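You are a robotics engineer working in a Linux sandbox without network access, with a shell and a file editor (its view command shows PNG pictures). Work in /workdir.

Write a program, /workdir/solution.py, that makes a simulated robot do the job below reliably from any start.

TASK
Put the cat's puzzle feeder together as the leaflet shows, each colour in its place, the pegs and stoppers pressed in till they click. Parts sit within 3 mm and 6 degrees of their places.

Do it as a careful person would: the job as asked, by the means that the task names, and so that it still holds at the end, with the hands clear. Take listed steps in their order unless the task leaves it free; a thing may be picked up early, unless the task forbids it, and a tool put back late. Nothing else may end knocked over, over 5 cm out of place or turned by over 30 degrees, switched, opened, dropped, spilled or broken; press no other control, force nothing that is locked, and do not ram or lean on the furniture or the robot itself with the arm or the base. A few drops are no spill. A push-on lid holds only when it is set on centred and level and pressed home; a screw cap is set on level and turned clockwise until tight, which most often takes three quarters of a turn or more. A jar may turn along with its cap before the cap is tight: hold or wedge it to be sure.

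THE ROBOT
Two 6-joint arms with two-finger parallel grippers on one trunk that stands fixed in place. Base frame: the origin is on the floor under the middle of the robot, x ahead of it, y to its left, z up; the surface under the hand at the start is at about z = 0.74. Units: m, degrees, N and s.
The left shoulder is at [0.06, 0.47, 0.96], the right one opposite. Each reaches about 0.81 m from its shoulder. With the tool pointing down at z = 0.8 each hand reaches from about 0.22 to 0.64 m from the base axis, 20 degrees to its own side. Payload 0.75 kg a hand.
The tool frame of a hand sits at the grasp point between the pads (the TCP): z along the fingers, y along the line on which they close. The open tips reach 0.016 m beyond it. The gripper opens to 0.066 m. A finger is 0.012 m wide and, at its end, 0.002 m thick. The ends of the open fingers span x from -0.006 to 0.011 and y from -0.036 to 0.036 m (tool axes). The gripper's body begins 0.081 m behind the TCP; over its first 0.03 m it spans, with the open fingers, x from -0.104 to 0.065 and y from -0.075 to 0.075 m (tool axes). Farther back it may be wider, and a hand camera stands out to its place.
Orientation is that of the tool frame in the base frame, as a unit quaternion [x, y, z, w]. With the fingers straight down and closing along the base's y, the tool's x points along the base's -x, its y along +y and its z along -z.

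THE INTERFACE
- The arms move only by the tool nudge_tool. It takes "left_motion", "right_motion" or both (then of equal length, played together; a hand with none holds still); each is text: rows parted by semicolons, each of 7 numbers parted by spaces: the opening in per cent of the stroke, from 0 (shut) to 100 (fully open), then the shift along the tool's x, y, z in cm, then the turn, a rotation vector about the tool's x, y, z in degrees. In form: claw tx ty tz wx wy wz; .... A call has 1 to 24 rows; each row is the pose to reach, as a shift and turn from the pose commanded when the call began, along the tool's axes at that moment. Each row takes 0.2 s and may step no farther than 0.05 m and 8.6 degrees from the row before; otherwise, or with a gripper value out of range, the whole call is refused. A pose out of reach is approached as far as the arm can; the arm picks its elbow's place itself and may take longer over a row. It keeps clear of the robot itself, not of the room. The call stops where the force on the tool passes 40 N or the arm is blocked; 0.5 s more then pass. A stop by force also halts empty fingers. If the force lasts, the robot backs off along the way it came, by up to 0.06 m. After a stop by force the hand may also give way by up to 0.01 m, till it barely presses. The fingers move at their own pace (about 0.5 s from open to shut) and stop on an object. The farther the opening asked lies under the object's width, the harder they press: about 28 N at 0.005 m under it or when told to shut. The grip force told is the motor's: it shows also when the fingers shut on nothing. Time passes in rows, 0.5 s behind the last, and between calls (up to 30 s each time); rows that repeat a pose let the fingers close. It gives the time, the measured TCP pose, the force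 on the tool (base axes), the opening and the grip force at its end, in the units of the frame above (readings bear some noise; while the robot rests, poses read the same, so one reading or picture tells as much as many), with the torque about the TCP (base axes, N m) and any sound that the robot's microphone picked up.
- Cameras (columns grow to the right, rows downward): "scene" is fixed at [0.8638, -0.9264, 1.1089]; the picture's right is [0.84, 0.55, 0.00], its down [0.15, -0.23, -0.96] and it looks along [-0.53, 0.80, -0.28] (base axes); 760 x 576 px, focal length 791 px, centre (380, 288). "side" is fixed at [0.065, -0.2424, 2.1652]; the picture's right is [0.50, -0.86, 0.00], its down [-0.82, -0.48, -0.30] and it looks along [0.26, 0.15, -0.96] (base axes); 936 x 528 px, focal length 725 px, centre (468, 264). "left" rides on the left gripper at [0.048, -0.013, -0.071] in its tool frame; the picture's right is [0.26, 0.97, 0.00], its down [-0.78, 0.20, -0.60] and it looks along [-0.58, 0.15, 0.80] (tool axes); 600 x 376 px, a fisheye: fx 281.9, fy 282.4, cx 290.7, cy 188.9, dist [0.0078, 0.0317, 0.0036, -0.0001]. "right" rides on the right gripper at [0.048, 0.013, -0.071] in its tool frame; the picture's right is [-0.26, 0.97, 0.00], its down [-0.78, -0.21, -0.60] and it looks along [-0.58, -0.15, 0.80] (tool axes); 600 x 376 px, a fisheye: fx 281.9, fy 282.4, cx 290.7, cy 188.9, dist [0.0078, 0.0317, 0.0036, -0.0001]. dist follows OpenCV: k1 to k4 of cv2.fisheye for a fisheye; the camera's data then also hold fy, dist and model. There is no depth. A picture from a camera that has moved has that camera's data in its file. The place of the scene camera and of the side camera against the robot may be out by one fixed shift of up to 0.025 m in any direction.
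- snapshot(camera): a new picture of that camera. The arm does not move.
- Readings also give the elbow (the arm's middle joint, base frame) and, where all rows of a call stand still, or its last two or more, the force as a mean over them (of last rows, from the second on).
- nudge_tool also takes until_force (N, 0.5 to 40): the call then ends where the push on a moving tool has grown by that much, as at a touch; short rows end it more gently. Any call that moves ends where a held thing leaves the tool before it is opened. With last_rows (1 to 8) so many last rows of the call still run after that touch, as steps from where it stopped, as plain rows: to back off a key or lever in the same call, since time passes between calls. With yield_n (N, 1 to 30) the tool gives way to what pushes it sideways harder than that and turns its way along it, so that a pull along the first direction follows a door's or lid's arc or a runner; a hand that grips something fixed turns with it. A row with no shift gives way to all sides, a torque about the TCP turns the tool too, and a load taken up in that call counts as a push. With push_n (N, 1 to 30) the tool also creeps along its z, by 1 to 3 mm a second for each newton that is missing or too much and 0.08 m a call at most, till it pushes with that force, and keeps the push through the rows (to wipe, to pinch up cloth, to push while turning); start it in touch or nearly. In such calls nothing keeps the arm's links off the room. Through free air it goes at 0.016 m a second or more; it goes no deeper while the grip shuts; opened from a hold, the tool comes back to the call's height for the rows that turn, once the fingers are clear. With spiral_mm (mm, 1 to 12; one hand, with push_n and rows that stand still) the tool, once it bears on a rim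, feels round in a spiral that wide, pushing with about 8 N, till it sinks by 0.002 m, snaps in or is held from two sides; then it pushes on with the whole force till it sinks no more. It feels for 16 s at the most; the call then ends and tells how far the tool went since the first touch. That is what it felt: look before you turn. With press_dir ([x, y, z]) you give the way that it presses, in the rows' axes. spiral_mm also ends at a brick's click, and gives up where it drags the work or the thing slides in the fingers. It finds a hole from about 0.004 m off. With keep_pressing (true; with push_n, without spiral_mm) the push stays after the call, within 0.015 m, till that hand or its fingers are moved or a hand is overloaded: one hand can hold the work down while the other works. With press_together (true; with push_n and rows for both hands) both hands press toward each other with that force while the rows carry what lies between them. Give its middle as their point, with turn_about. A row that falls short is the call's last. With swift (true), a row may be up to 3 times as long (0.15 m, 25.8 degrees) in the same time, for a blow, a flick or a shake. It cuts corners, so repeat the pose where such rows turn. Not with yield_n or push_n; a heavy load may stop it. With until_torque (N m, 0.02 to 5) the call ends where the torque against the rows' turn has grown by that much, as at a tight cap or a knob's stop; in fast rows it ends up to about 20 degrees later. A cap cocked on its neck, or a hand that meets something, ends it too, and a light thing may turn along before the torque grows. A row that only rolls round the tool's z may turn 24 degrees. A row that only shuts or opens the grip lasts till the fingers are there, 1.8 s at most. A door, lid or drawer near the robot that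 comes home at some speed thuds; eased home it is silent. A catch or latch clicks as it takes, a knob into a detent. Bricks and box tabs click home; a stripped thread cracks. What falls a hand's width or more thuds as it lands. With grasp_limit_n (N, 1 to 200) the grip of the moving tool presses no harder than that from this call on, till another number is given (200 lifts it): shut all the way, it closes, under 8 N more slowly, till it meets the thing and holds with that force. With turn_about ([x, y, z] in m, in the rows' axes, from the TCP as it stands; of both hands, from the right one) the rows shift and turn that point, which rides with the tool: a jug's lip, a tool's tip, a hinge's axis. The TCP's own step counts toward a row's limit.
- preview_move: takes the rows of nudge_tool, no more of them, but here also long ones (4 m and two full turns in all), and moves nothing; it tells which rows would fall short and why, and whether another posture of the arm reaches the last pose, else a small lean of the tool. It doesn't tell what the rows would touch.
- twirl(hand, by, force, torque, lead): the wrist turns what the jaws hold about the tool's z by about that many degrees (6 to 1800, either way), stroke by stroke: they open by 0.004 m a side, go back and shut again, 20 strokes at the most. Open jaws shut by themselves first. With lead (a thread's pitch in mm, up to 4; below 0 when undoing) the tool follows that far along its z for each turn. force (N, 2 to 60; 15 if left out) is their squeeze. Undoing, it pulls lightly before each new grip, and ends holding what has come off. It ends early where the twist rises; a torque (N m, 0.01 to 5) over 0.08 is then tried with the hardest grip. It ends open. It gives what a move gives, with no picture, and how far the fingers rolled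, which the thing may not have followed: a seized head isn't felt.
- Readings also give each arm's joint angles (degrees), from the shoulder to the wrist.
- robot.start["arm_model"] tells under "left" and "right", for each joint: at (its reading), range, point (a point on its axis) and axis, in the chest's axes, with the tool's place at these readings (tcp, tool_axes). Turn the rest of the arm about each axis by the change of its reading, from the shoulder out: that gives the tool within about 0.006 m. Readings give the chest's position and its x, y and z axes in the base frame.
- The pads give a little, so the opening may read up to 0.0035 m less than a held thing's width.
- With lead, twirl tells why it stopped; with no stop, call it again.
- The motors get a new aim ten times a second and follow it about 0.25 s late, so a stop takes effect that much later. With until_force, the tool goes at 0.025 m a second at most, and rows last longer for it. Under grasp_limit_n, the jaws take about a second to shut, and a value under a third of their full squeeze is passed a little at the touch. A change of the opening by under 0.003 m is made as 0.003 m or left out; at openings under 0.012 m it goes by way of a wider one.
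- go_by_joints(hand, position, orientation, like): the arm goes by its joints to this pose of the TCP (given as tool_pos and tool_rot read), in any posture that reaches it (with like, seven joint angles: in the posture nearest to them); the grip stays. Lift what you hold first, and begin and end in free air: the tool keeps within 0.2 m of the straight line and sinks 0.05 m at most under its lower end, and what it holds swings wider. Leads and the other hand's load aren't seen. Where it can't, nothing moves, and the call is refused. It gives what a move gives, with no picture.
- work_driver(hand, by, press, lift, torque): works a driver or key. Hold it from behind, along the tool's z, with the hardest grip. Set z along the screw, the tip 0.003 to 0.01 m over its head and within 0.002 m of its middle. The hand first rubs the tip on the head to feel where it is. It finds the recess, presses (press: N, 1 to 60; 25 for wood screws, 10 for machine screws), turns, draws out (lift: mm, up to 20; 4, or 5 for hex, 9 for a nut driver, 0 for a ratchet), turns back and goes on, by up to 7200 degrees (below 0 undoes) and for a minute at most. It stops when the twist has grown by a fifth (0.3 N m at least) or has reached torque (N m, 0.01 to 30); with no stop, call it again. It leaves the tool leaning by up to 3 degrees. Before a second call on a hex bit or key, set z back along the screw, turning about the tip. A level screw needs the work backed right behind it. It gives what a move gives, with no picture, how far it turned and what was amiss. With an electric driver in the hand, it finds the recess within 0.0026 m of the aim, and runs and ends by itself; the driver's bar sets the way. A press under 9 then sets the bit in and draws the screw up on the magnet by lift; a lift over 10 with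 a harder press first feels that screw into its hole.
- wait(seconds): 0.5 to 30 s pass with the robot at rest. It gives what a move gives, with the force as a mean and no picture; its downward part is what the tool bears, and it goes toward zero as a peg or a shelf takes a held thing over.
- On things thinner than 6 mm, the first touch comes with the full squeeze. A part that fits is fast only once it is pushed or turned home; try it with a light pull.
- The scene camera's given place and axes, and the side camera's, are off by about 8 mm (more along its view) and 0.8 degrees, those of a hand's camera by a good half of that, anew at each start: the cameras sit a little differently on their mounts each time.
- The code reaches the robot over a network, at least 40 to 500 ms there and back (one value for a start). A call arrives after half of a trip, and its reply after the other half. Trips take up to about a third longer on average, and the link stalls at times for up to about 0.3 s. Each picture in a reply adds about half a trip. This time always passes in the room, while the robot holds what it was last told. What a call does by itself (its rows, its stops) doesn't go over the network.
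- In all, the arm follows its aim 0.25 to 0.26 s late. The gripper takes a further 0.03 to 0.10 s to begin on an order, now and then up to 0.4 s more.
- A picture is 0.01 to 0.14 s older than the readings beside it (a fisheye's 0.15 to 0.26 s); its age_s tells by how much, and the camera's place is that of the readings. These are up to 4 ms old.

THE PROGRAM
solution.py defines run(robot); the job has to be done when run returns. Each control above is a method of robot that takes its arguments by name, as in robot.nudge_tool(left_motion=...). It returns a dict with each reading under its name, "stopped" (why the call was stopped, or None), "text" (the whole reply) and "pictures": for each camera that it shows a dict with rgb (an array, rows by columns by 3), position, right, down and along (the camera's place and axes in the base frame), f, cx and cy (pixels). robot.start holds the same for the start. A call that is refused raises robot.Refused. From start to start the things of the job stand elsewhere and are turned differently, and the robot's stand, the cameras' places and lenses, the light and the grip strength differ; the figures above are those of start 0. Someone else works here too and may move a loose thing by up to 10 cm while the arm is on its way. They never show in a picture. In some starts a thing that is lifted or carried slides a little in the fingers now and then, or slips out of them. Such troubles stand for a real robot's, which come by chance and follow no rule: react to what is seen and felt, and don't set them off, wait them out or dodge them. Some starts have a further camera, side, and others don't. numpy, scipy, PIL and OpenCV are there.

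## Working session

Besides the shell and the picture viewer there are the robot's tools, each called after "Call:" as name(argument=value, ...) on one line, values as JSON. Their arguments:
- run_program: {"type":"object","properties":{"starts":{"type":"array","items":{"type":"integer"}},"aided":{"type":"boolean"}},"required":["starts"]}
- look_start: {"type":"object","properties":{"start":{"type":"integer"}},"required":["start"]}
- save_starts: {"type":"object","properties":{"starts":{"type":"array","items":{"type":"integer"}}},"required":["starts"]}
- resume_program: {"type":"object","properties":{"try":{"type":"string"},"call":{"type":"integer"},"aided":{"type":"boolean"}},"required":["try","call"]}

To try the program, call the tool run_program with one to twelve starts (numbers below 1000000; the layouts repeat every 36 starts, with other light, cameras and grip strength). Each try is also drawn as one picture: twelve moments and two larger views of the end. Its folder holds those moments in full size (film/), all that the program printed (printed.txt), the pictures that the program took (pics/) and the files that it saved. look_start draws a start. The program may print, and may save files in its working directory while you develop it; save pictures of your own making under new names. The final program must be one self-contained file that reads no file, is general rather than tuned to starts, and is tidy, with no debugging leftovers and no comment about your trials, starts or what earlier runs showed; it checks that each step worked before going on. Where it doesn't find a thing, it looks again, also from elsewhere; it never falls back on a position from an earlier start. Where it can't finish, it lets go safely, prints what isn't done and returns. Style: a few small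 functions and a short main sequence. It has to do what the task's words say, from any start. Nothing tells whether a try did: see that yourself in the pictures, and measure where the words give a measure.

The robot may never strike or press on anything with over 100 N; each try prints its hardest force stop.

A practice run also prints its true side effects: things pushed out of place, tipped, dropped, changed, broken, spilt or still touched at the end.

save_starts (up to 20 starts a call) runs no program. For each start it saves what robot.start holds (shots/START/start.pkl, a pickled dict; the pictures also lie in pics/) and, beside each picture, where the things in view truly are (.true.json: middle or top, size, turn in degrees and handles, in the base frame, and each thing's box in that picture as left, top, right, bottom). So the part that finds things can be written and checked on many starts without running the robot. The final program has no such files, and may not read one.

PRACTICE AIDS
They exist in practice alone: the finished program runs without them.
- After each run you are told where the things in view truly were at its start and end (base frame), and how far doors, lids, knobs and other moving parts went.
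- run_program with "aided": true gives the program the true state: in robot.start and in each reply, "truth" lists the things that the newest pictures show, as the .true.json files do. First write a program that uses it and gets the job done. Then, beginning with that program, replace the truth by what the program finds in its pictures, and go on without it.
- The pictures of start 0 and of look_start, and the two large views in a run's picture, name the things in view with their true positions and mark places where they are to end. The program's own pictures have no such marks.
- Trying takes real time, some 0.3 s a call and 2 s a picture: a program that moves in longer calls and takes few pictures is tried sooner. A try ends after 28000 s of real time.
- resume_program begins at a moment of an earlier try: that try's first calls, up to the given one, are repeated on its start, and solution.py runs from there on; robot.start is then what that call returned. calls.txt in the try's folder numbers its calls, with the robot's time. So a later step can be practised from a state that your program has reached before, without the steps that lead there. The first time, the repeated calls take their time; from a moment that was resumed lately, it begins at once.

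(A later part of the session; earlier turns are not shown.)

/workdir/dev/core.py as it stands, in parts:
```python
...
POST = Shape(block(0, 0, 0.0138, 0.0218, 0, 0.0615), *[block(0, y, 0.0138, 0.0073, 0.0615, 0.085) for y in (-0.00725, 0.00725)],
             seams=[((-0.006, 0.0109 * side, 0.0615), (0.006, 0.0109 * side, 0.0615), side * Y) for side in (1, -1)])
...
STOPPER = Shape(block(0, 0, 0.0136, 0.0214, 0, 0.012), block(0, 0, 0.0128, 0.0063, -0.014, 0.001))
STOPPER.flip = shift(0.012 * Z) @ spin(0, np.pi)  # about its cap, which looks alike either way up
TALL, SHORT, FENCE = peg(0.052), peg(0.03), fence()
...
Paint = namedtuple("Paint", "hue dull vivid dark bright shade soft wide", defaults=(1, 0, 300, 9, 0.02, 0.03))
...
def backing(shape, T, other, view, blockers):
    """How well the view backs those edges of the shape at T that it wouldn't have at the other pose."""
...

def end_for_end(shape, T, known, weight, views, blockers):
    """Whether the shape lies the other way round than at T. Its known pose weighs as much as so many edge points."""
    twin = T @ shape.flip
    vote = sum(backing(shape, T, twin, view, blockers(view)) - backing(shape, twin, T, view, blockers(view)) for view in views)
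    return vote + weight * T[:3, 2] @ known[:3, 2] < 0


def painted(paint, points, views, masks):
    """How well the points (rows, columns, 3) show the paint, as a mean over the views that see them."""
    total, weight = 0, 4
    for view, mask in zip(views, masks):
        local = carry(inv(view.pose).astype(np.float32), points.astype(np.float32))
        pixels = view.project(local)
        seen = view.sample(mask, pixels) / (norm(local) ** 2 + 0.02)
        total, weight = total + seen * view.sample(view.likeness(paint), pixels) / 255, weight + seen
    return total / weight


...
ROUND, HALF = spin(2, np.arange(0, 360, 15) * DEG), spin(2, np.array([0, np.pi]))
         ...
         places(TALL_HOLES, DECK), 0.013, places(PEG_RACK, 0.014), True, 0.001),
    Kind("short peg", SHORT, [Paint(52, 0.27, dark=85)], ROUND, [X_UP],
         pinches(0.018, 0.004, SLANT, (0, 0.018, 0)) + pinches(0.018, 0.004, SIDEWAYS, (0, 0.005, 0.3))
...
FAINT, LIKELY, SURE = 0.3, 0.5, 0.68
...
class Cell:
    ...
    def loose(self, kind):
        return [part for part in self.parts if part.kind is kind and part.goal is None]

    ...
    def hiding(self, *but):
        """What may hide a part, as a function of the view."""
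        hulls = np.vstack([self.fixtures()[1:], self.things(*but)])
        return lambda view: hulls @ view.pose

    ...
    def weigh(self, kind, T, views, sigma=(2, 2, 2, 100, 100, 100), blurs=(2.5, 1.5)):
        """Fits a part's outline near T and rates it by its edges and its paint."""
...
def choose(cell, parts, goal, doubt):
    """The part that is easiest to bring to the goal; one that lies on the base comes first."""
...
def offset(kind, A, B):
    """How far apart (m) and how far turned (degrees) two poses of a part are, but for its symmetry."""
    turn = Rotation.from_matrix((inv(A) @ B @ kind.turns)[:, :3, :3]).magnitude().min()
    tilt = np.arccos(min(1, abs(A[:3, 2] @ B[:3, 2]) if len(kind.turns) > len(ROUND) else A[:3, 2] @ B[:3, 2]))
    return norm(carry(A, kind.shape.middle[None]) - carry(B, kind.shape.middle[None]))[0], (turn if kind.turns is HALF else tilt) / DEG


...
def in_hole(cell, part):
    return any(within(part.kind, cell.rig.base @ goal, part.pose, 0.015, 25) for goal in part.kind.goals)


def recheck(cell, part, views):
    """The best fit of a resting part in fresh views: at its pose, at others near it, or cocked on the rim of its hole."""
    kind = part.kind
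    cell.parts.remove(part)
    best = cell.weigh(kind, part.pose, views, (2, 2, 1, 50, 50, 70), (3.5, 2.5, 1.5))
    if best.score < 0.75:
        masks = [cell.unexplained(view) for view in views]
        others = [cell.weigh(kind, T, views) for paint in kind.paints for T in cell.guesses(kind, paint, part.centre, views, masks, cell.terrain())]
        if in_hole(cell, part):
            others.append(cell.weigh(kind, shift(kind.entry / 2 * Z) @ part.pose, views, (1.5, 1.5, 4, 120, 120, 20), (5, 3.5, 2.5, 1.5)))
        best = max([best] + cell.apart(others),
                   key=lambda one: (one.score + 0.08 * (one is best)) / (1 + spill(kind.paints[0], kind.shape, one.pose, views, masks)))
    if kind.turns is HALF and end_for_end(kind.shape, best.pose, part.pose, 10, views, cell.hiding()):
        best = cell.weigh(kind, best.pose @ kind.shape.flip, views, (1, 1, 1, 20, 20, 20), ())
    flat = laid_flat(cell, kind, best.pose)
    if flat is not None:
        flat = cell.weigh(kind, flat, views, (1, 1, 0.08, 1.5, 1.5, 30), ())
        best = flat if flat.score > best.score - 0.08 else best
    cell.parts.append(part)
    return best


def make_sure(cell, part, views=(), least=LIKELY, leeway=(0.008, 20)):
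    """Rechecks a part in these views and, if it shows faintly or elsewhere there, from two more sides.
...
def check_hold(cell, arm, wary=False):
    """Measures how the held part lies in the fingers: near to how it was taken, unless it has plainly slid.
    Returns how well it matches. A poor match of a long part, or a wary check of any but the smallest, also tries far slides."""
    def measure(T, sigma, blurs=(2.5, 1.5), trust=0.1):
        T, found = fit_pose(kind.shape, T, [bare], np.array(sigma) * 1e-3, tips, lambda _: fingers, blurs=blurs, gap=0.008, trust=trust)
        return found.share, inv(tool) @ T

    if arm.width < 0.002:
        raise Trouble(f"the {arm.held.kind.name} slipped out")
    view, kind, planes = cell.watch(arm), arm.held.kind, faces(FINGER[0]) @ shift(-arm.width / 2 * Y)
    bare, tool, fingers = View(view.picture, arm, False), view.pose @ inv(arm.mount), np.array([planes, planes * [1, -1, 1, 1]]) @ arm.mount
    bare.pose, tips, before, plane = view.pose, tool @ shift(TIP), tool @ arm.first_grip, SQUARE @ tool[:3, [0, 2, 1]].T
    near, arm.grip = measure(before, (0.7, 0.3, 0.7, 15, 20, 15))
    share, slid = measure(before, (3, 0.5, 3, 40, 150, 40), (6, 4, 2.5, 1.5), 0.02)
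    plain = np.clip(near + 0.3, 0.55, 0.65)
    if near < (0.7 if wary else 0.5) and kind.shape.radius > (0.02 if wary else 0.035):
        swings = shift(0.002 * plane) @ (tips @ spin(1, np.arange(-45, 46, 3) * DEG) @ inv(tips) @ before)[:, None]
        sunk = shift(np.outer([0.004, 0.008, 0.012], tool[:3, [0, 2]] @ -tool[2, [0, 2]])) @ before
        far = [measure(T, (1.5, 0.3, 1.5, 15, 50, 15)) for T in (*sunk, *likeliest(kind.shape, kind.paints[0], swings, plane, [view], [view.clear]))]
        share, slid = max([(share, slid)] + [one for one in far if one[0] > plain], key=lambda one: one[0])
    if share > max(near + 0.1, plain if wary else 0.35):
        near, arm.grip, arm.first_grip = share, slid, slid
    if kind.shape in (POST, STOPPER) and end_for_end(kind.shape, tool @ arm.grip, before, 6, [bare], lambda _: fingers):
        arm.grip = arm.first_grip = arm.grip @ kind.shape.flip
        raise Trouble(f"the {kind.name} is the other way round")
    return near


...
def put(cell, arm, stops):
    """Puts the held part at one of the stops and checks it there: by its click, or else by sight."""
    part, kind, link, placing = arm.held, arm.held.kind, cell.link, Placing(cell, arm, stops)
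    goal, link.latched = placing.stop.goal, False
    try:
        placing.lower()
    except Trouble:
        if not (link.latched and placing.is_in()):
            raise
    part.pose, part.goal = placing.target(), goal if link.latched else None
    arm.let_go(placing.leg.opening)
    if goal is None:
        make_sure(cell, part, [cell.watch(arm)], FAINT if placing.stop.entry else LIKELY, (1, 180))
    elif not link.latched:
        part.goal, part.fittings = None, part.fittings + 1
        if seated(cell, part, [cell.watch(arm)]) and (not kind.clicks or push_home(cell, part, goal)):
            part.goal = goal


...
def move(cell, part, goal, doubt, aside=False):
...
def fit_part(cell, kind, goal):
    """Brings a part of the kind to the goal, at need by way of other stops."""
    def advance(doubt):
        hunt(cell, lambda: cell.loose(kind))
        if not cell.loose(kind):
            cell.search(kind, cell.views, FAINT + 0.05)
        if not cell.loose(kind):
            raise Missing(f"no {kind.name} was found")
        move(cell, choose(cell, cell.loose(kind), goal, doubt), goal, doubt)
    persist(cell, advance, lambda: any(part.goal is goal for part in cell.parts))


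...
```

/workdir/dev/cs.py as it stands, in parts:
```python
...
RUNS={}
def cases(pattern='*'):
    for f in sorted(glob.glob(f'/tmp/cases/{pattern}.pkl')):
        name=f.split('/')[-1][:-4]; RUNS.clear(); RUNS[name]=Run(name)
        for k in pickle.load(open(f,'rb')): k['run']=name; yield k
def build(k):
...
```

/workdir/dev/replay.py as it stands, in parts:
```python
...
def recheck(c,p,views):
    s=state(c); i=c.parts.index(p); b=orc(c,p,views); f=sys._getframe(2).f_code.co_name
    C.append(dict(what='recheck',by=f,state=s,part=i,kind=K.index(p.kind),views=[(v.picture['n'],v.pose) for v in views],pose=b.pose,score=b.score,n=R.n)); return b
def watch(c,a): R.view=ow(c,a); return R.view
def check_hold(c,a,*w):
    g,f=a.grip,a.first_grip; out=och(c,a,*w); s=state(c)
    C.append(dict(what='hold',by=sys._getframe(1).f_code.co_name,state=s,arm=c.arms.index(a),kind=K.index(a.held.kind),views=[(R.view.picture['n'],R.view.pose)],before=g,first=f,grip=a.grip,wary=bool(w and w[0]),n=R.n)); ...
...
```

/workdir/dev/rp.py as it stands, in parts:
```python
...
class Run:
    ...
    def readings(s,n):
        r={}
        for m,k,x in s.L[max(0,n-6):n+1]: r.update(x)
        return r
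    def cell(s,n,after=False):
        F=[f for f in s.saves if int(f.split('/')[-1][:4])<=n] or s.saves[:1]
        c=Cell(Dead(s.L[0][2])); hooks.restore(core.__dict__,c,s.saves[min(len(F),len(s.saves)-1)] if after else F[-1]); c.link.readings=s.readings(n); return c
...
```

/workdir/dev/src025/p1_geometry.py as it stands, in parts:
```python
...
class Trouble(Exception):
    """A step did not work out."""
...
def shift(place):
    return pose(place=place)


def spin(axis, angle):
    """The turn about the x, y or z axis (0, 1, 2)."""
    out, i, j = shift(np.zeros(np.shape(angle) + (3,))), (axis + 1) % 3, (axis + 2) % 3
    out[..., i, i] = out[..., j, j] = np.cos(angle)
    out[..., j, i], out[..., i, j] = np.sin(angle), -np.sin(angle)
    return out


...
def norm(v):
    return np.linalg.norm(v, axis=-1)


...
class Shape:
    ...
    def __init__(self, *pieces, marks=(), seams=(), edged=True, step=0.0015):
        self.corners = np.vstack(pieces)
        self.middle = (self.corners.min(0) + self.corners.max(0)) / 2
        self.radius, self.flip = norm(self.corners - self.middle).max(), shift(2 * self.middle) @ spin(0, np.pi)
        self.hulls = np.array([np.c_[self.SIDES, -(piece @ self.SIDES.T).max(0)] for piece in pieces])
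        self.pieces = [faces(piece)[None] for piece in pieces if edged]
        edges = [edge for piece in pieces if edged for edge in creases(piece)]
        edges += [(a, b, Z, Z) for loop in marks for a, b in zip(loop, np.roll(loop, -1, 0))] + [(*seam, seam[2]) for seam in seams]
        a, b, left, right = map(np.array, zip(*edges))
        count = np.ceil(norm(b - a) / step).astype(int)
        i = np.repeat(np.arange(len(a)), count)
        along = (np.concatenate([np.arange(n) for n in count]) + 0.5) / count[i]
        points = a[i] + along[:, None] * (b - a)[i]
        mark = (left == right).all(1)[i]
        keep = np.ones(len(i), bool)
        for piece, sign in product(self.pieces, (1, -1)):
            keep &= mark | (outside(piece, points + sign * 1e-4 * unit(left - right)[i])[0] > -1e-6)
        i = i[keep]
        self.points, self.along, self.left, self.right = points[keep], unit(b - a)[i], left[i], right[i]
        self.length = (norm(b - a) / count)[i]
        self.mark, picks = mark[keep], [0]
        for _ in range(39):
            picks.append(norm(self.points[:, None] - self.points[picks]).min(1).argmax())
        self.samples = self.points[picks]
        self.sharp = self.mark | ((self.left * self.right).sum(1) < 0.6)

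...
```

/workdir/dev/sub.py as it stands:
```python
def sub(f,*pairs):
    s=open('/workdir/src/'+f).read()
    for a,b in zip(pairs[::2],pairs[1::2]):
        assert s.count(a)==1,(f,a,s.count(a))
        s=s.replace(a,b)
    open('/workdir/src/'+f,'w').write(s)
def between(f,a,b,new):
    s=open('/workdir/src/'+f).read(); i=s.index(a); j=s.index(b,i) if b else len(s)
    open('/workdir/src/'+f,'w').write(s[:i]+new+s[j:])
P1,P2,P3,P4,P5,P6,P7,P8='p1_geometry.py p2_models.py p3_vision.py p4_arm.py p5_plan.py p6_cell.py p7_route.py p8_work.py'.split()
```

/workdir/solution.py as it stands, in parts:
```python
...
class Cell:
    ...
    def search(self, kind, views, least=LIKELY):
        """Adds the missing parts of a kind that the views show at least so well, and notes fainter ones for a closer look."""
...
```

```bash
cd /workdir/dev; export OMP_NUM_THREADS=1 OPENBLAS_NUM_THREADS=1; sed -n 128,181p ../src/p1_geometry.py; grep -n "end_for_end\|\.flip" hooks.py dry.py; cat > e.py <<'EOF'
from sub import *
sub(P1, "self.radius, self.flip = norm(self.corners - self.middle).max(), shift(2 * self.middle) @ spin(0, np.pi)",
        "self.radius, self.flips = norm(self.corners - self.middle).max(), [shift(2 * self.middle) @ spin(0, np.pi)]")
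sub(P2, "STOPPER.flip = shift(0.012 * Z) @ spin(0, np.pi)  # about its cap, which looks alike either way up",
        "STOPPER.flips = shift(0.006 * Z) @ spin(1, np.radians([180, 90, -90])) @ shift(-0.006 * Z)  # its cap looks alike in all of them")
between(P3, "def end_for_end(", "def painted(", '''def way_round(shape, T, known, weight, views, blockers):
    """The flip of the shape that the views back better than the pose T, if there is one.
    Against a half turn, its known pose weighs as much as so many edge points; a quarter turn has to show plainly."""
    for flip in shape.flips:
        vote = sum(backing(shape, T @ flip, T, view, blockers(view)) - backing(shape, T, T @ flip, view, blockers(view)) for view in views)
        if vote > (weight * T[:3, 2] @ known[:3, 2] if flip[2, 2] < -0.5 else 12):
            return flip
    return None


''')
sub(P5, "[Paint(52, 0.27, dark=85)]", "[Paint(52, 0.27, dark=85), Paint(60, 0.24, dark=70, wide=0.07)]")
sub(P8, '''    if kind.turns is HALF and end_for_end(kind.shape, best.pose, part.pose, 10, views, cell.hiding()):
        best = cell.weigh(kind, best.pose @ kind.shape.flip, views, (1, 1, 1, 20, 20, 20), ())
''', '''    flip = way_round(kind.shape, best.pose, part.pose, 10, views, cell.hiding()) if kind.turns is HALF else None
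    if flip is not None:
        best = cell.weigh(kind, best.pose @ flip, views, (1, 1, 1, 20, 20, 20), ())
''', '''    if kind.shape in (POST, STOPPER) and end_for_end(kind.shape, tool @ arm.grip, before, 6, [bare], lambda _: fingers):
        arm.grip = arm.first_grip = arm.grip @ kind.shape.flip
        raise Trouble(f"the {kind.name} is the other way round")
''', '''    flip = way_round(kind.shape, tool @ arm.grip, before, 6, [bare], lambda _: fingers) if kind.shape in (POST, STOPPER) else None
    if flip is not None:
        arm.grip = arm.first_grip = arm.grip @ flip
        raise Trouble(f"the {kind.name} is another way round")
''', '''    if goal is None:
        make_sure(cell, part, [cell.watch(arm)], FAINT if placing.stop.entry else LIKELY, (1, 180))
''', '''    if goal is None and placing.stop.entry:
        make_sure(cell, part, [cell.watch(arm)], FAINT)
    elif goal is None:
        make_sure(cell, part, [cell.watch(arm)], LIKELY, (1, 180))
''', '''    """Brings a part of the kind to the goal, at need by way of other stops."""
''', '''    """Brings a part of the kind to the goal, at need by way of other stops. One that twice didn't click is laid aside and taken afresh."""
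''', '''        move(cell, choose(cell, cell.loose(kind), goal, doubt), goal, doubt)
''', '''        part = choose(cell, cell.loose(kind), goal, doubt)
        move(cell, part, goal, doubt, kind.clicks and part.fittings > 1 and in_hole(cell, part))
''')
EOF
python e.py; cd ..; sh dev/mk.sh; diff -r dev/src025 src
```

```text
def creases(points):
    """The edges of a convex body: both ends and the normals of both faces."""
    hull = ConvexHull(points)
    normal = hull.equations[:, :3]
    return [(points[corner[k - 1]], points[corner[k - 2]], normal[i], normal[j])
            for i, corner in enumerate(hull.simplices) for k, j in enumerate(hull.neighbors[i])
            if i < j and normal[i] @ normal[j] < 0.99999]


class Shape:
    """A body made of convex pieces, with sampled edges. Marks are loops on faces that look up; a seam is two ends and its face's normal."""
    SIDES = np.vstack([ring(0, 0, 0, 1, 12), Z, -Z])

    def __init__(self, *pieces, marks=(), seams=(), edged=True, step=0.0015):
        self.corners = np.vstack(pieces)
        self.middle = (self.corners.min(0) + self.corners.max(0)) / 2
        self.radius, self.flip = norm(self.corners - self.middle).max(), shift(2 * self.middle) @ spin(0, np.pi)
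        self.hulls = np.array([np.c_[self.SIDES, -(piece @ self.SIDES.T).max(0)] for piece in pieces])
        self.pieces = [faces(piece)[None] for piece in pieces if edged]
        edges = [edge for piece in pieces if edged for edge in creases(piece)]
        edges += [(a, b, Z, Z) for loop in marks for a, b in zip(loop, np.roll(loop, -1, 0))] + [(*seam, seam[2]) for seam in seams]
        a, b, left, right = map(np.array, zip(*edges))
        count = np.ceil(norm(b - a) / step).astype(int)
        i = np.repeat(np.arange(len(a)), count)
        along = (np.concatenate([np.arange(n) for n in count]) + 0.5) / count[i]
        points = a[i] + along[:, None] * (b - a)[i]
        mark = (left == right).all(1)[i]
        keep = np.ones(len(i), bool)
        for piece, sign in product(self.pieces, (1, -1)):
            keep &= mark | (outside(piece, points + sign * 1e-4 * unit(left - right)[i])[0] > -1e-6)
        i = i[keep]
        self.points, self.along, self.left, self.right = points[keep], unit(b - a)[i], left[i], right[i]
        self.length = (norm(b - a) / count)[i]
        self.mark, picks = mark[keep], [0]
        for _ in range(39):
            picks.append(norm(self.points[:, None] - self.points[picks]).min(1).argmax())
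        self.samples = self.points[picks]
        self.sharp = self.mark | ((self.left * self.right).sum(1) < 0.6)

    def outline(self, eye, gap):
        """Edge points seen from the eye, about gap radians apart: places, directions and how plain they should be."""
        sight = eye - self.points
        left, right = (sight * self.left).sum(1) > 0, (sight * self.right).sum(1) > 0
        i = np.flatnonzero((left != right) | (left & self.sharp))
        run = np.cumsum(self.length[i] * norm(np.cross(sight[i], self.along[i])) / norm(sight[i]) ** 2)
        i = i[np.diff(run // gap, prepend=-1) > 0]
        for piece in self.pieces:
            i = i[~hidden(eye, self.points[i], piece, -2e-4)]
        return self.points[i], self.along[i], np.where((left != right) | self.mark, 1, 0.3)[i]

    def bounds(self, T):
        return self.hulls @ inv(T)


dry.py:43:core.end_for_end=lambda *a:False
diff -r dev/src025/p1_geometry.py src/p1_geometry.py
144c144
<         self.radius, self.flip = norm(self.corners - self.middle).max(), shift(2 * self.middle) @ spin(0, np.pi)
---
>         self.radius, self.flips = norm(self.corners - self.middle).max(), [shift(2 * self.middle) @ spin(0, np.pi)]
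diff -r dev/src025/p2_models.py src/p2_models.py
42c42
< STOPPER.flip = shift(0.012 * Z) @ spin(0, np.pi)  # about its cap, which looks alike either way up
---
> STOPPER.flips = shift(0.006 * Z) @ spin(1, np.radians([180, 90, -90])) @ shift(-0.006 * Z)  # its cap looks alike in all of them
diff -r dev/src025/p3_vision.py src/p3_vision.py
166,170c166,173
< def end_for_end(shape, T, known, weight, views, blockers):
<     """Whether the shape lies the other way round than at T. Its known pose weighs as much as so many edge points."""
<     twin = T @ shape.flip
<     vote = sum(backing(shape, T, twin, view, blockers(view)) - backing(shape, twin, T, view, blockers(view)) for view in views)
<     return vote + weight * T[:3, 2] @ known[:3, 2] < 0
---
> def way_round(shape, T, known, weight, views, blockers):
>     """The flip of the shape that the views back better than the pose T, if there is one.
>     Against a half turn, its known pose weighs as much as so many edge points; a quarter turn has to show plainly."""
>     for flip in shape.flips:
>         vote = sum(backing(shape, T @ flip, T, view, blockers(view)) - backing(shape, T, T @ flip, view, blockers(view)) for view in views)
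>         if vote > (weight * T[:3, 2] @ known[:3, 2] if flip[2, 2] < -0.5 else 12):
>             return flip
>     return None
diff -r dev/src025/p5_plan.py src/p5_plan.py
82c82
<     Kind("short peg", SHORT, [Paint(52, 0.27, dark=85)], ROUND, [X_UP],
---
>     Kind("short peg", SHORT, [Paint(52, 0.27, dark=85), Paint(60, 0.24, dark=70, wide=0.07)], ROUND, [X_UP],
diff -r dev/src025/p8_work.py src/p8_work.py
85,86c85,87
<     if kind.turns is HALF and end_for_end(kind.shape, best.pose, part.pose, 10, views, cell.hiding()):
<         best = cell.weigh(kind, best.pose @ kind.shape.flip, views, (1, 1, 1, 20, 20, 20), ())
---
>     flip = way_round(kind.shape, best.pose, part.pose, 10, views, cell.hiding()) if kind.turns is HALF else None
>     if flip is not None:
>         best = cell.weigh(kind, best.pose @ flip, views, (1, 1, 1, 20, 20, 20), ())
149,151c150,153
<     if kind.shape in (POST, STOPPER) and end_for_end(kind.shape, tool @ arm.grip, before, 6, [bare], lambda _: fingers):
<         arm.grip = arm.first_grip = arm.grip @ kind.shape.flip
<         raise Trouble(f"the {kind.name} is the other way round")
---
>     flip = way_round(kind.shape, tool @ arm.grip, before, 6, [bare], lambda _: fingers) if kind.shape in (POST, STOPPER) else None
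>     if flip is not None:
>         arm.grip = arm.first_grip = arm.grip @ flip
>         raise Trouble(f"the {kind.name} is another way round")
329,330c331,334
<     if goal is None:
<         make_sure(cell, part, [cell.watch(arm)], FAINT if placing.stop.entry else LIKELY, (1, 180))
---
>     if goal is None and placing.stop.entry:
>         make_sure(cell, part, [cell.watch(arm)], FAINT)
>     elif goal is None:
>         make_sure(cell, part, [cell.watch(arm)], LIKELY, (1, 180))
407c411
<     """Brings a part of the kind to the goal, at need by way of other stops."""
---
>     """Brings a part of the kind to the goal, at need by way of other stops. One that twice didn't click is laid aside and taken afresh."""
414c418,419
<         move(cell, choose(cell, cell.loose(kind), goal, doubt), goal, doubt)
---
>         part = choose(cell, cell.loose(kind), goal, doubt)
>         move(cell, part, goal, doubt, kind.clicks and part.fittings > 1 and in_hole(cell, part))
```

```bash
cd /workdir/dev; export OMP_NUM_THREADS=1 OPENBLAS_NUM_THREADS=1; sed -i 's/^core.end_for_end=.*/core.way_round=lambda *a:None/' dry.py; (timeout 400 python dry.py 006_start37 > /tmp/dry.txt 2>&1 &); grep -l "CRASH" ../runs/019_*/trace.txt ../runs/02*/trace.txt; sed -n 1,6p ../runs/025_start487/calls.txt | cut -c1-200; grep -c heard ../runs/025_start487/calls.txt; cat > g11.py <<'EOF'
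from cs import *
for pat in sys.argv[1:]:
  out={}
  for k in cases(pat):
    if k['kind']!=2: continue
    c,views=build(k)
    if k['what']=='hold':
        arm=c.arms[k['arm']]; arm.grip,arm.first_grip=k['before'],k['first']; c.link.readings=RUNS[k['run']].readings(k['n']); c.watch=lambda a:views[0]
        try: check_hold(c,arm,k['wary']); o=''
        except Trouble as t: o='%dh!'%k['n']
    else:
        p=c.parts[k['part']]; b=recheck(c,p,views); a=offset(p.kind,b.pose,k['pose'])[1]; o='%dr%.0f(%.2f>%.2f)'%(k['n'],a,k['score'],b.score) if a>45 else ''
    out.setdefault(k['run'],[]).append(o)
  for r,o in out.items(): print(r,len(o),' '.join(filter(None,o)),flush=True)
EOF
python g11.py '025*' '023*' '022*' '024_start434' '024_start433'; cat /tmp/dry.txt | tail -2; sed -n 1,127p ../src/p1_geometry.py; sed -n 60,104p ../src/p2_models.py; sed -n 100,183p ../src/p5_plan.py
```

```text
1 0.9 s go_by_joints
2 2.2 s wait
3 3.1 s go_by_joints
4 4.4 s wait
5 7.0 s nudge_tool
6 9.2 s nudge_tool
0
025_start472 57 286r86(0.55>0.47) 303r178(0.26>0.43) 394r90(0.63>0.52) 396r90(0.35>0.42) 409h! 411h! 414h! 453r89(0.50>0.65) 458r93(0.53>0.70) 475r90(0.80>0.72) 482h! 484h! 487h! 526r94(0.61>0.69) 545r93(0.63>0.77) 552h! 554h! 557h! 596r92(0.66>0.71) 615r91(0.59>0.50) 624h! 627h! 688r91(0.62>0.55) 698h! 702h! 704h!
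025_start475 12 
023_start397 31 
023_start401 18 
023_start411 1 
023_start412 14 
023_start416 21 
023_start418 15 
023_start424 2 
023_start431 14 
022_start363 19 
022_start395 1 
024_start434 41 345h! 434h! 482h!
024_start433 66 361h! 374h! 387h! 413h! 425h!
po po ok dr ok st st ta ta ta sh sh sh fe fe fe ok we we we ok re ye bl ok ok | calls 811 troubles 0 real 78 cpu 77 MB 206
"""Puts the cat's puzzle feeder together.

The hand cameras match outlines of the base, the mat and the parts against each picture. That gives
the places of the parts and keeps a calibration of both arms up to date. A planner picks grasps that
clear the scene, with a put-down or a hand-over where one grasp can't do. Poses are 4 x 4 matrices in
the mat's frame (z = 0 on its top) unless a name says otherwise.
"""
import re
from collections import namedtuple
from contextlib import suppress
from dataclasses import dataclass, field, replace
from itertools import product

import cv2
import numpy as np
from scipy.linalg import block_diag
from scipy.spatial import ConvexHull, KDTree
from scipy.spatial.transform import Rotation

cv2.setNumThreads(1)
RNG = np.random.default_rng(0)
DEG = np.pi / 180
X, Y, Z = np.eye(3)


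class Trouble(Exception):
    """A step did not work out."""


class Missing(Trouble):
    """A part wasn't found anywhere."""


# ---------------------------------------------------------------- geometry

def pose(turn=np.eye(3), place=(0, 0, 0)):
    turn, place = np.asarray(turn), np.asarray(place)
    out = np.zeros(np.broadcast_shapes(turn.shape[:-2], place.shape[:-1]) + (4, 4))
    out[..., :3, :3], out[..., :3, 3], out[..., 3, 3] = turn, place, 1
    return out


def shift(place):
    return pose(place=place)


def spin(axis, angle):
    """The turn about the x, y or z axis (0, 1, 2)."""
    out, i, j = shift(np.zeros(np.shape(angle) + (3,))), (axis + 1) % 3, (axis + 2) % 3
    out[..., i, i] = out[..., j, j] = np.cos(angle)
    out[..., j, i], out[..., i, j] = np.sin(angle), -np.sin(angle)
    return out


def flat_pose(x, y, yaw, z=0.0):
    return shift(np.stack(np.broadcast_arrays(x, y, z), -1)) @ spin(2, yaw)


def planar(T):
    return T[0, 3], T[1, 3], np.arctan2(T[1, 0], T[0, 0])


def inv(T):
    back = np.swapaxes(T[..., :3, :3], -1, -2)
    return pose(back, -(back @ T[..., :3, 3:])[..., 0])


def twist(x):
    x = np.array(x, float)
    return pose(Rotation.from_rotvec(x[..., 3:]).as_matrix(), x[..., :3])


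def untwist(T):
    return np.concatenate([T[..., :3, 3], Rotation.from_matrix(T[..., :3, :3]).as_rotvec()], -1)


def carry(T, points):
    return points @ np.swapaxes(T[..., :3, :3], -1, -2) + T[..., None, :3, 3]


def norm(v):
    return np.linalg.norm(v, axis=-1)


def unit(v):
    return v / np.maximum(norm(v), 1e-12)[..., None]


def grid(*axes):
    return np.stack(np.meshgrid(*axes, indexing="ij"), -1).reshape(-1, len(axes))


def ring(x, y, z, radius, n=32):
    angle = np.arange(n) * 2 * np.pi / n
    return np.c_[x + radius * np.cos(angle), y + radius * np.sin(angle), np.full(n, z)]


def rect(x, y, z, width, depth):
    return np.array([[x + i * width / 2, y + j * depth / 2, z] for i, j in ((-1, -1), (1, -1), (1, 1), (-1, 1))])


def block(x, y, width, depth, low, high):
    return np.vstack([rect(x, y, low, width, depth), rect(x, y, high, width, depth)])


def lathe(*profile):
    return np.vstack([ring(0, 0, z, radius * 1.003) for radius, z in profile])


def faces(points):
    return np.unique(ConvexHull(points).equations.round(6), axis=0)


def outside(planes, points):
    """How far each point lies outside each convex body: (bodies, points)."""
    return (planes[..., :3] @ points.T + planes[..., 3:]).max(-2)


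def hidden(eye, points, planes, grow=0.0):
    """Which points lie behind any of the convex bodies, seen from the eye."""
    near = planes[..., :3] @ eye[:, None] + planes[..., 3:] - grow
    far = planes[..., :3] @ points.T + planes[..., 3:] - grow
    cross = near / (near - far + 1e-12)
    enter, leave = np.where(near >= far, cross, 0).max(-2), np.where(near < far, cross, 1).min(-2)
    return (np.maximum(enter, 0) < np.minimum(leave, 1)).any(0)


          np.vstack([ring(0.0205, -0.054, y, 0.0095, 12)[:, [0, 2, 1]] for y in (0.006, 0.029)]),
          block(-0.0025, 0.018, 0.049, 0.024, -0.085, -0.06)]
FINGER_FACETS = [np.linspace(corners, np.roll(corners, -1, 0), 12, axis=1).reshape(-1, 3)
                 for piece in FINGER for corners in piece[ConvexHull(piece).simplices]]
FINGER_EDGES = [((-0.0013, 0, 0.0155), (0.0084, 0, 0.0155), 4), ((-0.0013, 0, 0.0155), (-0.025, 0.0065, -0.05), 30),
                ((0.0084, 0.0023, 0.0155), (0.0165, 0.02, -0.025), 22)]


class OpenFingers:
    """The edges of the open fingers that the hand's own camera sees."""

    @staticmethod
    def outline(*_):
        points = np.vstack([np.linspace(a, b, n + 2)[1:-1] for a, b, n in FINGER_EDGES]) + 0.03295 * Y
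        along = np.vstack([np.tile(unit(np.subtract(b, a)), (n, 1)) for a, b, n in FINGER_EDGES])
        points, along = (np.vstack([a, a * [1, -1, 1]]) for a in (points, along))
        return points, along, np.ones(len(points))


def links(side, q):
    """The elbow's and the tool's pose in the robot's frame; side is 1 for the left arm, -1 for the right."""
    q = np.moveaxis(q, -1, 0)
    elbow = shift([0.06, 0.47 * side, 0.96]) @ spin(2, -side * q[0]) @ spin(1, q[1]) @ shift(UPPER_ARM) @ spin(1, q[2])
    wrist = elbow @ shift(FOREARM * Z) @ spin(2, -side * q[3]) @ spin(1, q[4]) @ spin(2, -side * q[5])
    return elbow, wrist @ shift(HAND * Z)


def solve_arm(side, tool):
    """The joint angles for tool poses in the robot's frame; out of reach the elbow comes out straight."""
    wrist = tool[..., :3, 3] - HAND * tool[..., :3, 2] - [0.06, 0.47 * side, 0.96]
    upper, kink = norm(UPPER_ARM), np.arctan2(UPPER_ARM[0], UPPER_ARM[2])
    bend = np.arccos(np.clip((norm(wrist) ** 2 - upper ** 2 - FOREARM ** 2) / (2 * upper * FOREARM), -1, 1))
    waist = np.arctan2(wrist[..., 1], wrist[..., 0])
    shoulder = (np.arctan2(norm(wrist[..., :2]), wrist[..., 2]) - kink
                - np.arctan2(FOREARM * np.sin(bend), upper + FOREARM * np.cos(bend)))
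    rest = spin(1, -shoulder - bend - kink) @ spin(2, -waist) @ tool
    return np.stack([-side * waist, shoulder, bend + kink, -side * np.arctan2(rest[..., 1, 2], rest[..., 0, 2]),
                     np.arccos(np.clip(rest[..., 2, 2], -1, 1)), -side * np.arctan2(rest[..., 2, 1], -rest[..., 2, 0])], -1)


def aim(place, heading, lean=0, roll=0):
    """A tool pose that points down and leans toward the heading (degrees), where its camera looks unless rolled."""
    return shift(place) @ spin(2, heading * DEG) @ spin(1, np.pi - lean * DEG) @ spin(2, roll * DEG)


def rests(kind, ups):
    """The ways in which a kind may lie with one of ups upward, flat or leaning, without those that look alike."""
    leans = twist(np.c_[np.zeros((5, 3)), [0, 0.4, -0.4, 0, 0], [0, 0, 0, 0.4, -0.4], np.zeros(5)])
    poses = (ROUND[:, None, None] @ leans[:, None] @ np.array(ups)).reshape(-1, 4, 4)
    sides = (poses[:, None] @ kind.turns)[..., :3, 0]
    looks = np.c_[poses[:, :3, 2], np.einsum("nki,nkj->nij", sides, sides).reshape(-1, 9) / len(kind.turns)]
    return poses[np.unique((looks * 9.7).round(), axis=0, return_index=True)[1]]


BULK = [grid([-0.012, 0.012], np.linspace(-0.06, 0.06, 7), [-0.097], [0.02]), grid([-0.089, -0.066, -0.04], [-0.012, 0.012], [-0.1, -0.122], [0.021]),
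        grid([0.048], [-0.014, 0.014], [-0.083, -0.1], [0.022]), grid([0], [0], [-0.145, -0.2], [0.045])]
BACK, LIFT = 0.05, 0.04


def hand(opening):
    """Groups of spheres (x, y, z, radius) that cover the hand, tips first, with more room the farther they lie from the tips."""
    tip = np.array([(x, y, 0.0155, 0) for y in (0, 0.0023) for x in (-0.0013, 0.0036, 0.0084)])
    root = np.array([(x, y, -0.05, 0.002) for x, y in ((-0.025, 0.0085), (0, 0.0085), (0.0215, 0.0085),
                                                       (-0.025, 0.0185), (0, 0.027), (0.0215, 0.031))])
    slices = [np.vstack(some) for some in np.split(np.array([tip + t * (root - tip) for t in np.linspace(0, 1, 12) ** 1.4]), 4)]
    finger = [group + [0, opening / 2, 0, 0] for group in (*slices, grid([-0.015, 0.018], [0.018], [-0.056, -0.074], [0.015]))]
    return [group * [1, side, 1, 1] for group in finger for side in (1, -1)] + BULK


def swept(width, opening):
    """Spheres for the hand as it comes in with that opening and shuts to that width, with nothing else deep in its jaws."""
    jaws = grid([-0.016, 0, 0.016], [0], [-0.034, -0.048], [0.005])
    return np.vstack(hand(opening) + hand(width)[:10] + [jaws] + [group - [0, 0, BACK, 0.004] for group in BULK])


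def hand_hulls(tool, opening):
    return np.array([np.c_[Shape.SIDES, -(group[:, :3] @ Shape.SIDES.T + group[:, 3:]).max(0)] for group in hand(opening)]) @ inv(tool)


def gaps(tools, spheres, hulls):
    """The gap between the spheres, carried by each tool pose, and each convex body: (poses, bodies)."""
    points, radius = carry(tools, spheres[:, :3]).astype(np.float32), spheres[:, 3].astype(np.float32)
    out = np.ones((len(tools), len(hulls)))
    for i in np.flatnonzero((outside(hulls, tools[:, :3, 3] - 0.08 * tools[:, :3, 2]) < 0.2).any(1)):
        out[:, i] = (outside(hulls[i].astype(np.float32), points.reshape(-1, 3)).reshape(len(tools), -1) - radius).min(1)
    return out


def crowding(gap, scale=0.003):
    return np.where(gap.min(-1) > -scale, np.exp(-np.maximum(gap, -scale) / scale).sum(-1), np.inf)


def body_gap(q):
    """The gap between the back of a hand and the robot's bench or that arm's foot."""
    spheres = np.vstack(BULK)
    x, y, z = np.moveaxis(carry(links(1, q)[1], spheres[:, :3]), -1, 0)
    return (np.minimum(np.maximum(x - 0.17, z - 0.835), np.maximum(np.hypot(x - 0.06, y - 0.47) - 0.1, z - 0.92)) - spheres[:, 3]).min(-1)


def strain(q, spare=3.5):
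    """What joint angles cost: nothing in the middle of their ranges, too much beyond them or at the robot's body.
    The shoulder keeps so many degrees to spare, which it needs in order to press."""
    room = np.minimum(q - LIMITS[0], LIMITS[1] - q - np.radians([0, spare, 0, 0, 0, 0])) / np.radians([5, 5, 15, 20, 10, 8])
    room = np.concatenate([room, (body_gap(q)[..., None] - 0.008) / 0.02], -1)
    return np.where(room.min(-1) > 0, np.exp(-np.maximum(room, 0)).sum(-1), np.inf)


SLACKS = [(0.016, 0), (0.008, 0.5), (0.004, 2)]


def stances(arm, kind, T, grasps, hulls, pressing):
    """For each grasp of a part at T, the best of its like ways: the cost, the tool's pose and the opening."""
    tools = T @ kind.turns @ np.array([grasp.pose for grasp in grasps])[:, None]
    cost = ((np.arccos(np.clip(-tools[..., 2, 2], -1, 1)) / (70 * DEG)) ** 2 + 4 * tools[..., 2, 1] ** 2
            + np.where((tools[..., 2, 2] < -0.1) & (abs(tools[..., 2, 1]) < 0.65), 0, np.inf))
    ok = np.isfinite(cost)
    q = arm.joints(np.array([tools[ok], tools[ok] @ shift(-BACK * Z), shift(LIFT * Z) @ tools[ok]]))
    cost[ok] += strain(q, 3.5 * pressing).max(0) + np.where(abs(q - q[0]).max((0, 2)) < 40 * DEG, 0, np.inf)
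    widths = np.array([grasp.width for grasp in grasps])
    crowd, opening = np.full(cost.shape, np.inf), np.zeros(cost.shape)
    for width, (slack, extra) in product(set(widths), SLACKS):
        ok = np.isfinite(cost) & (widths == width)[:, None] & (crowd > extra)
        if ok.any():
            value = 2 * crowding(gaps(tools[ok], swept(width, min(width + slack, STROKE)), hulls)) + extra
            opening[ok], crowd[ok] = np.where(value < crowd[ok], width + slack, opening[ok]), np.minimum(value, crowd[ok])
    best = np.arange(len(grasps)), np.argmin(cost + crowd, 1)
    return (cost + crowd)[best] + [grasp.cost for grasp in grasps], tools[best], np.minimum(opening[best], STROKE)
```

```bash
cd /workdir; grep -lw "pop" runs/019_*/trace.txt runs/02*/trace.txt; cp -r src dev/src026; cat src/p*.py > solution.py; python -m pyflakes solution.py 2>&1 | head; python - <<'EOF'
import importlib.util,re
s=open('/workdir/solution.py').read()
spec=importlib.util.spec_from_file_location('s','/workdir/solution.py'); m=importlib.util.module_from_spec(spec); spec.loader.exec_module(m); print(m.run, len(s.split('\n')), max(map(len,s.split('\n'))))
print([l for l in s.split('\n') if re.search(r'open\(|pickle|imread|imwrite|print\(|truth|start ?\d|trial|debug',l)])
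EOF
pgrep -fa python
```

```text
python3.13: No module named pyflakes
<function run at 0x7ffae568c220> 1846 155
['        print(f"Stopped: {trouble}. Not done:", ", ".join(kind.name for kind in KIT if fitted.count(kind) < len(kind.goals)))']
```

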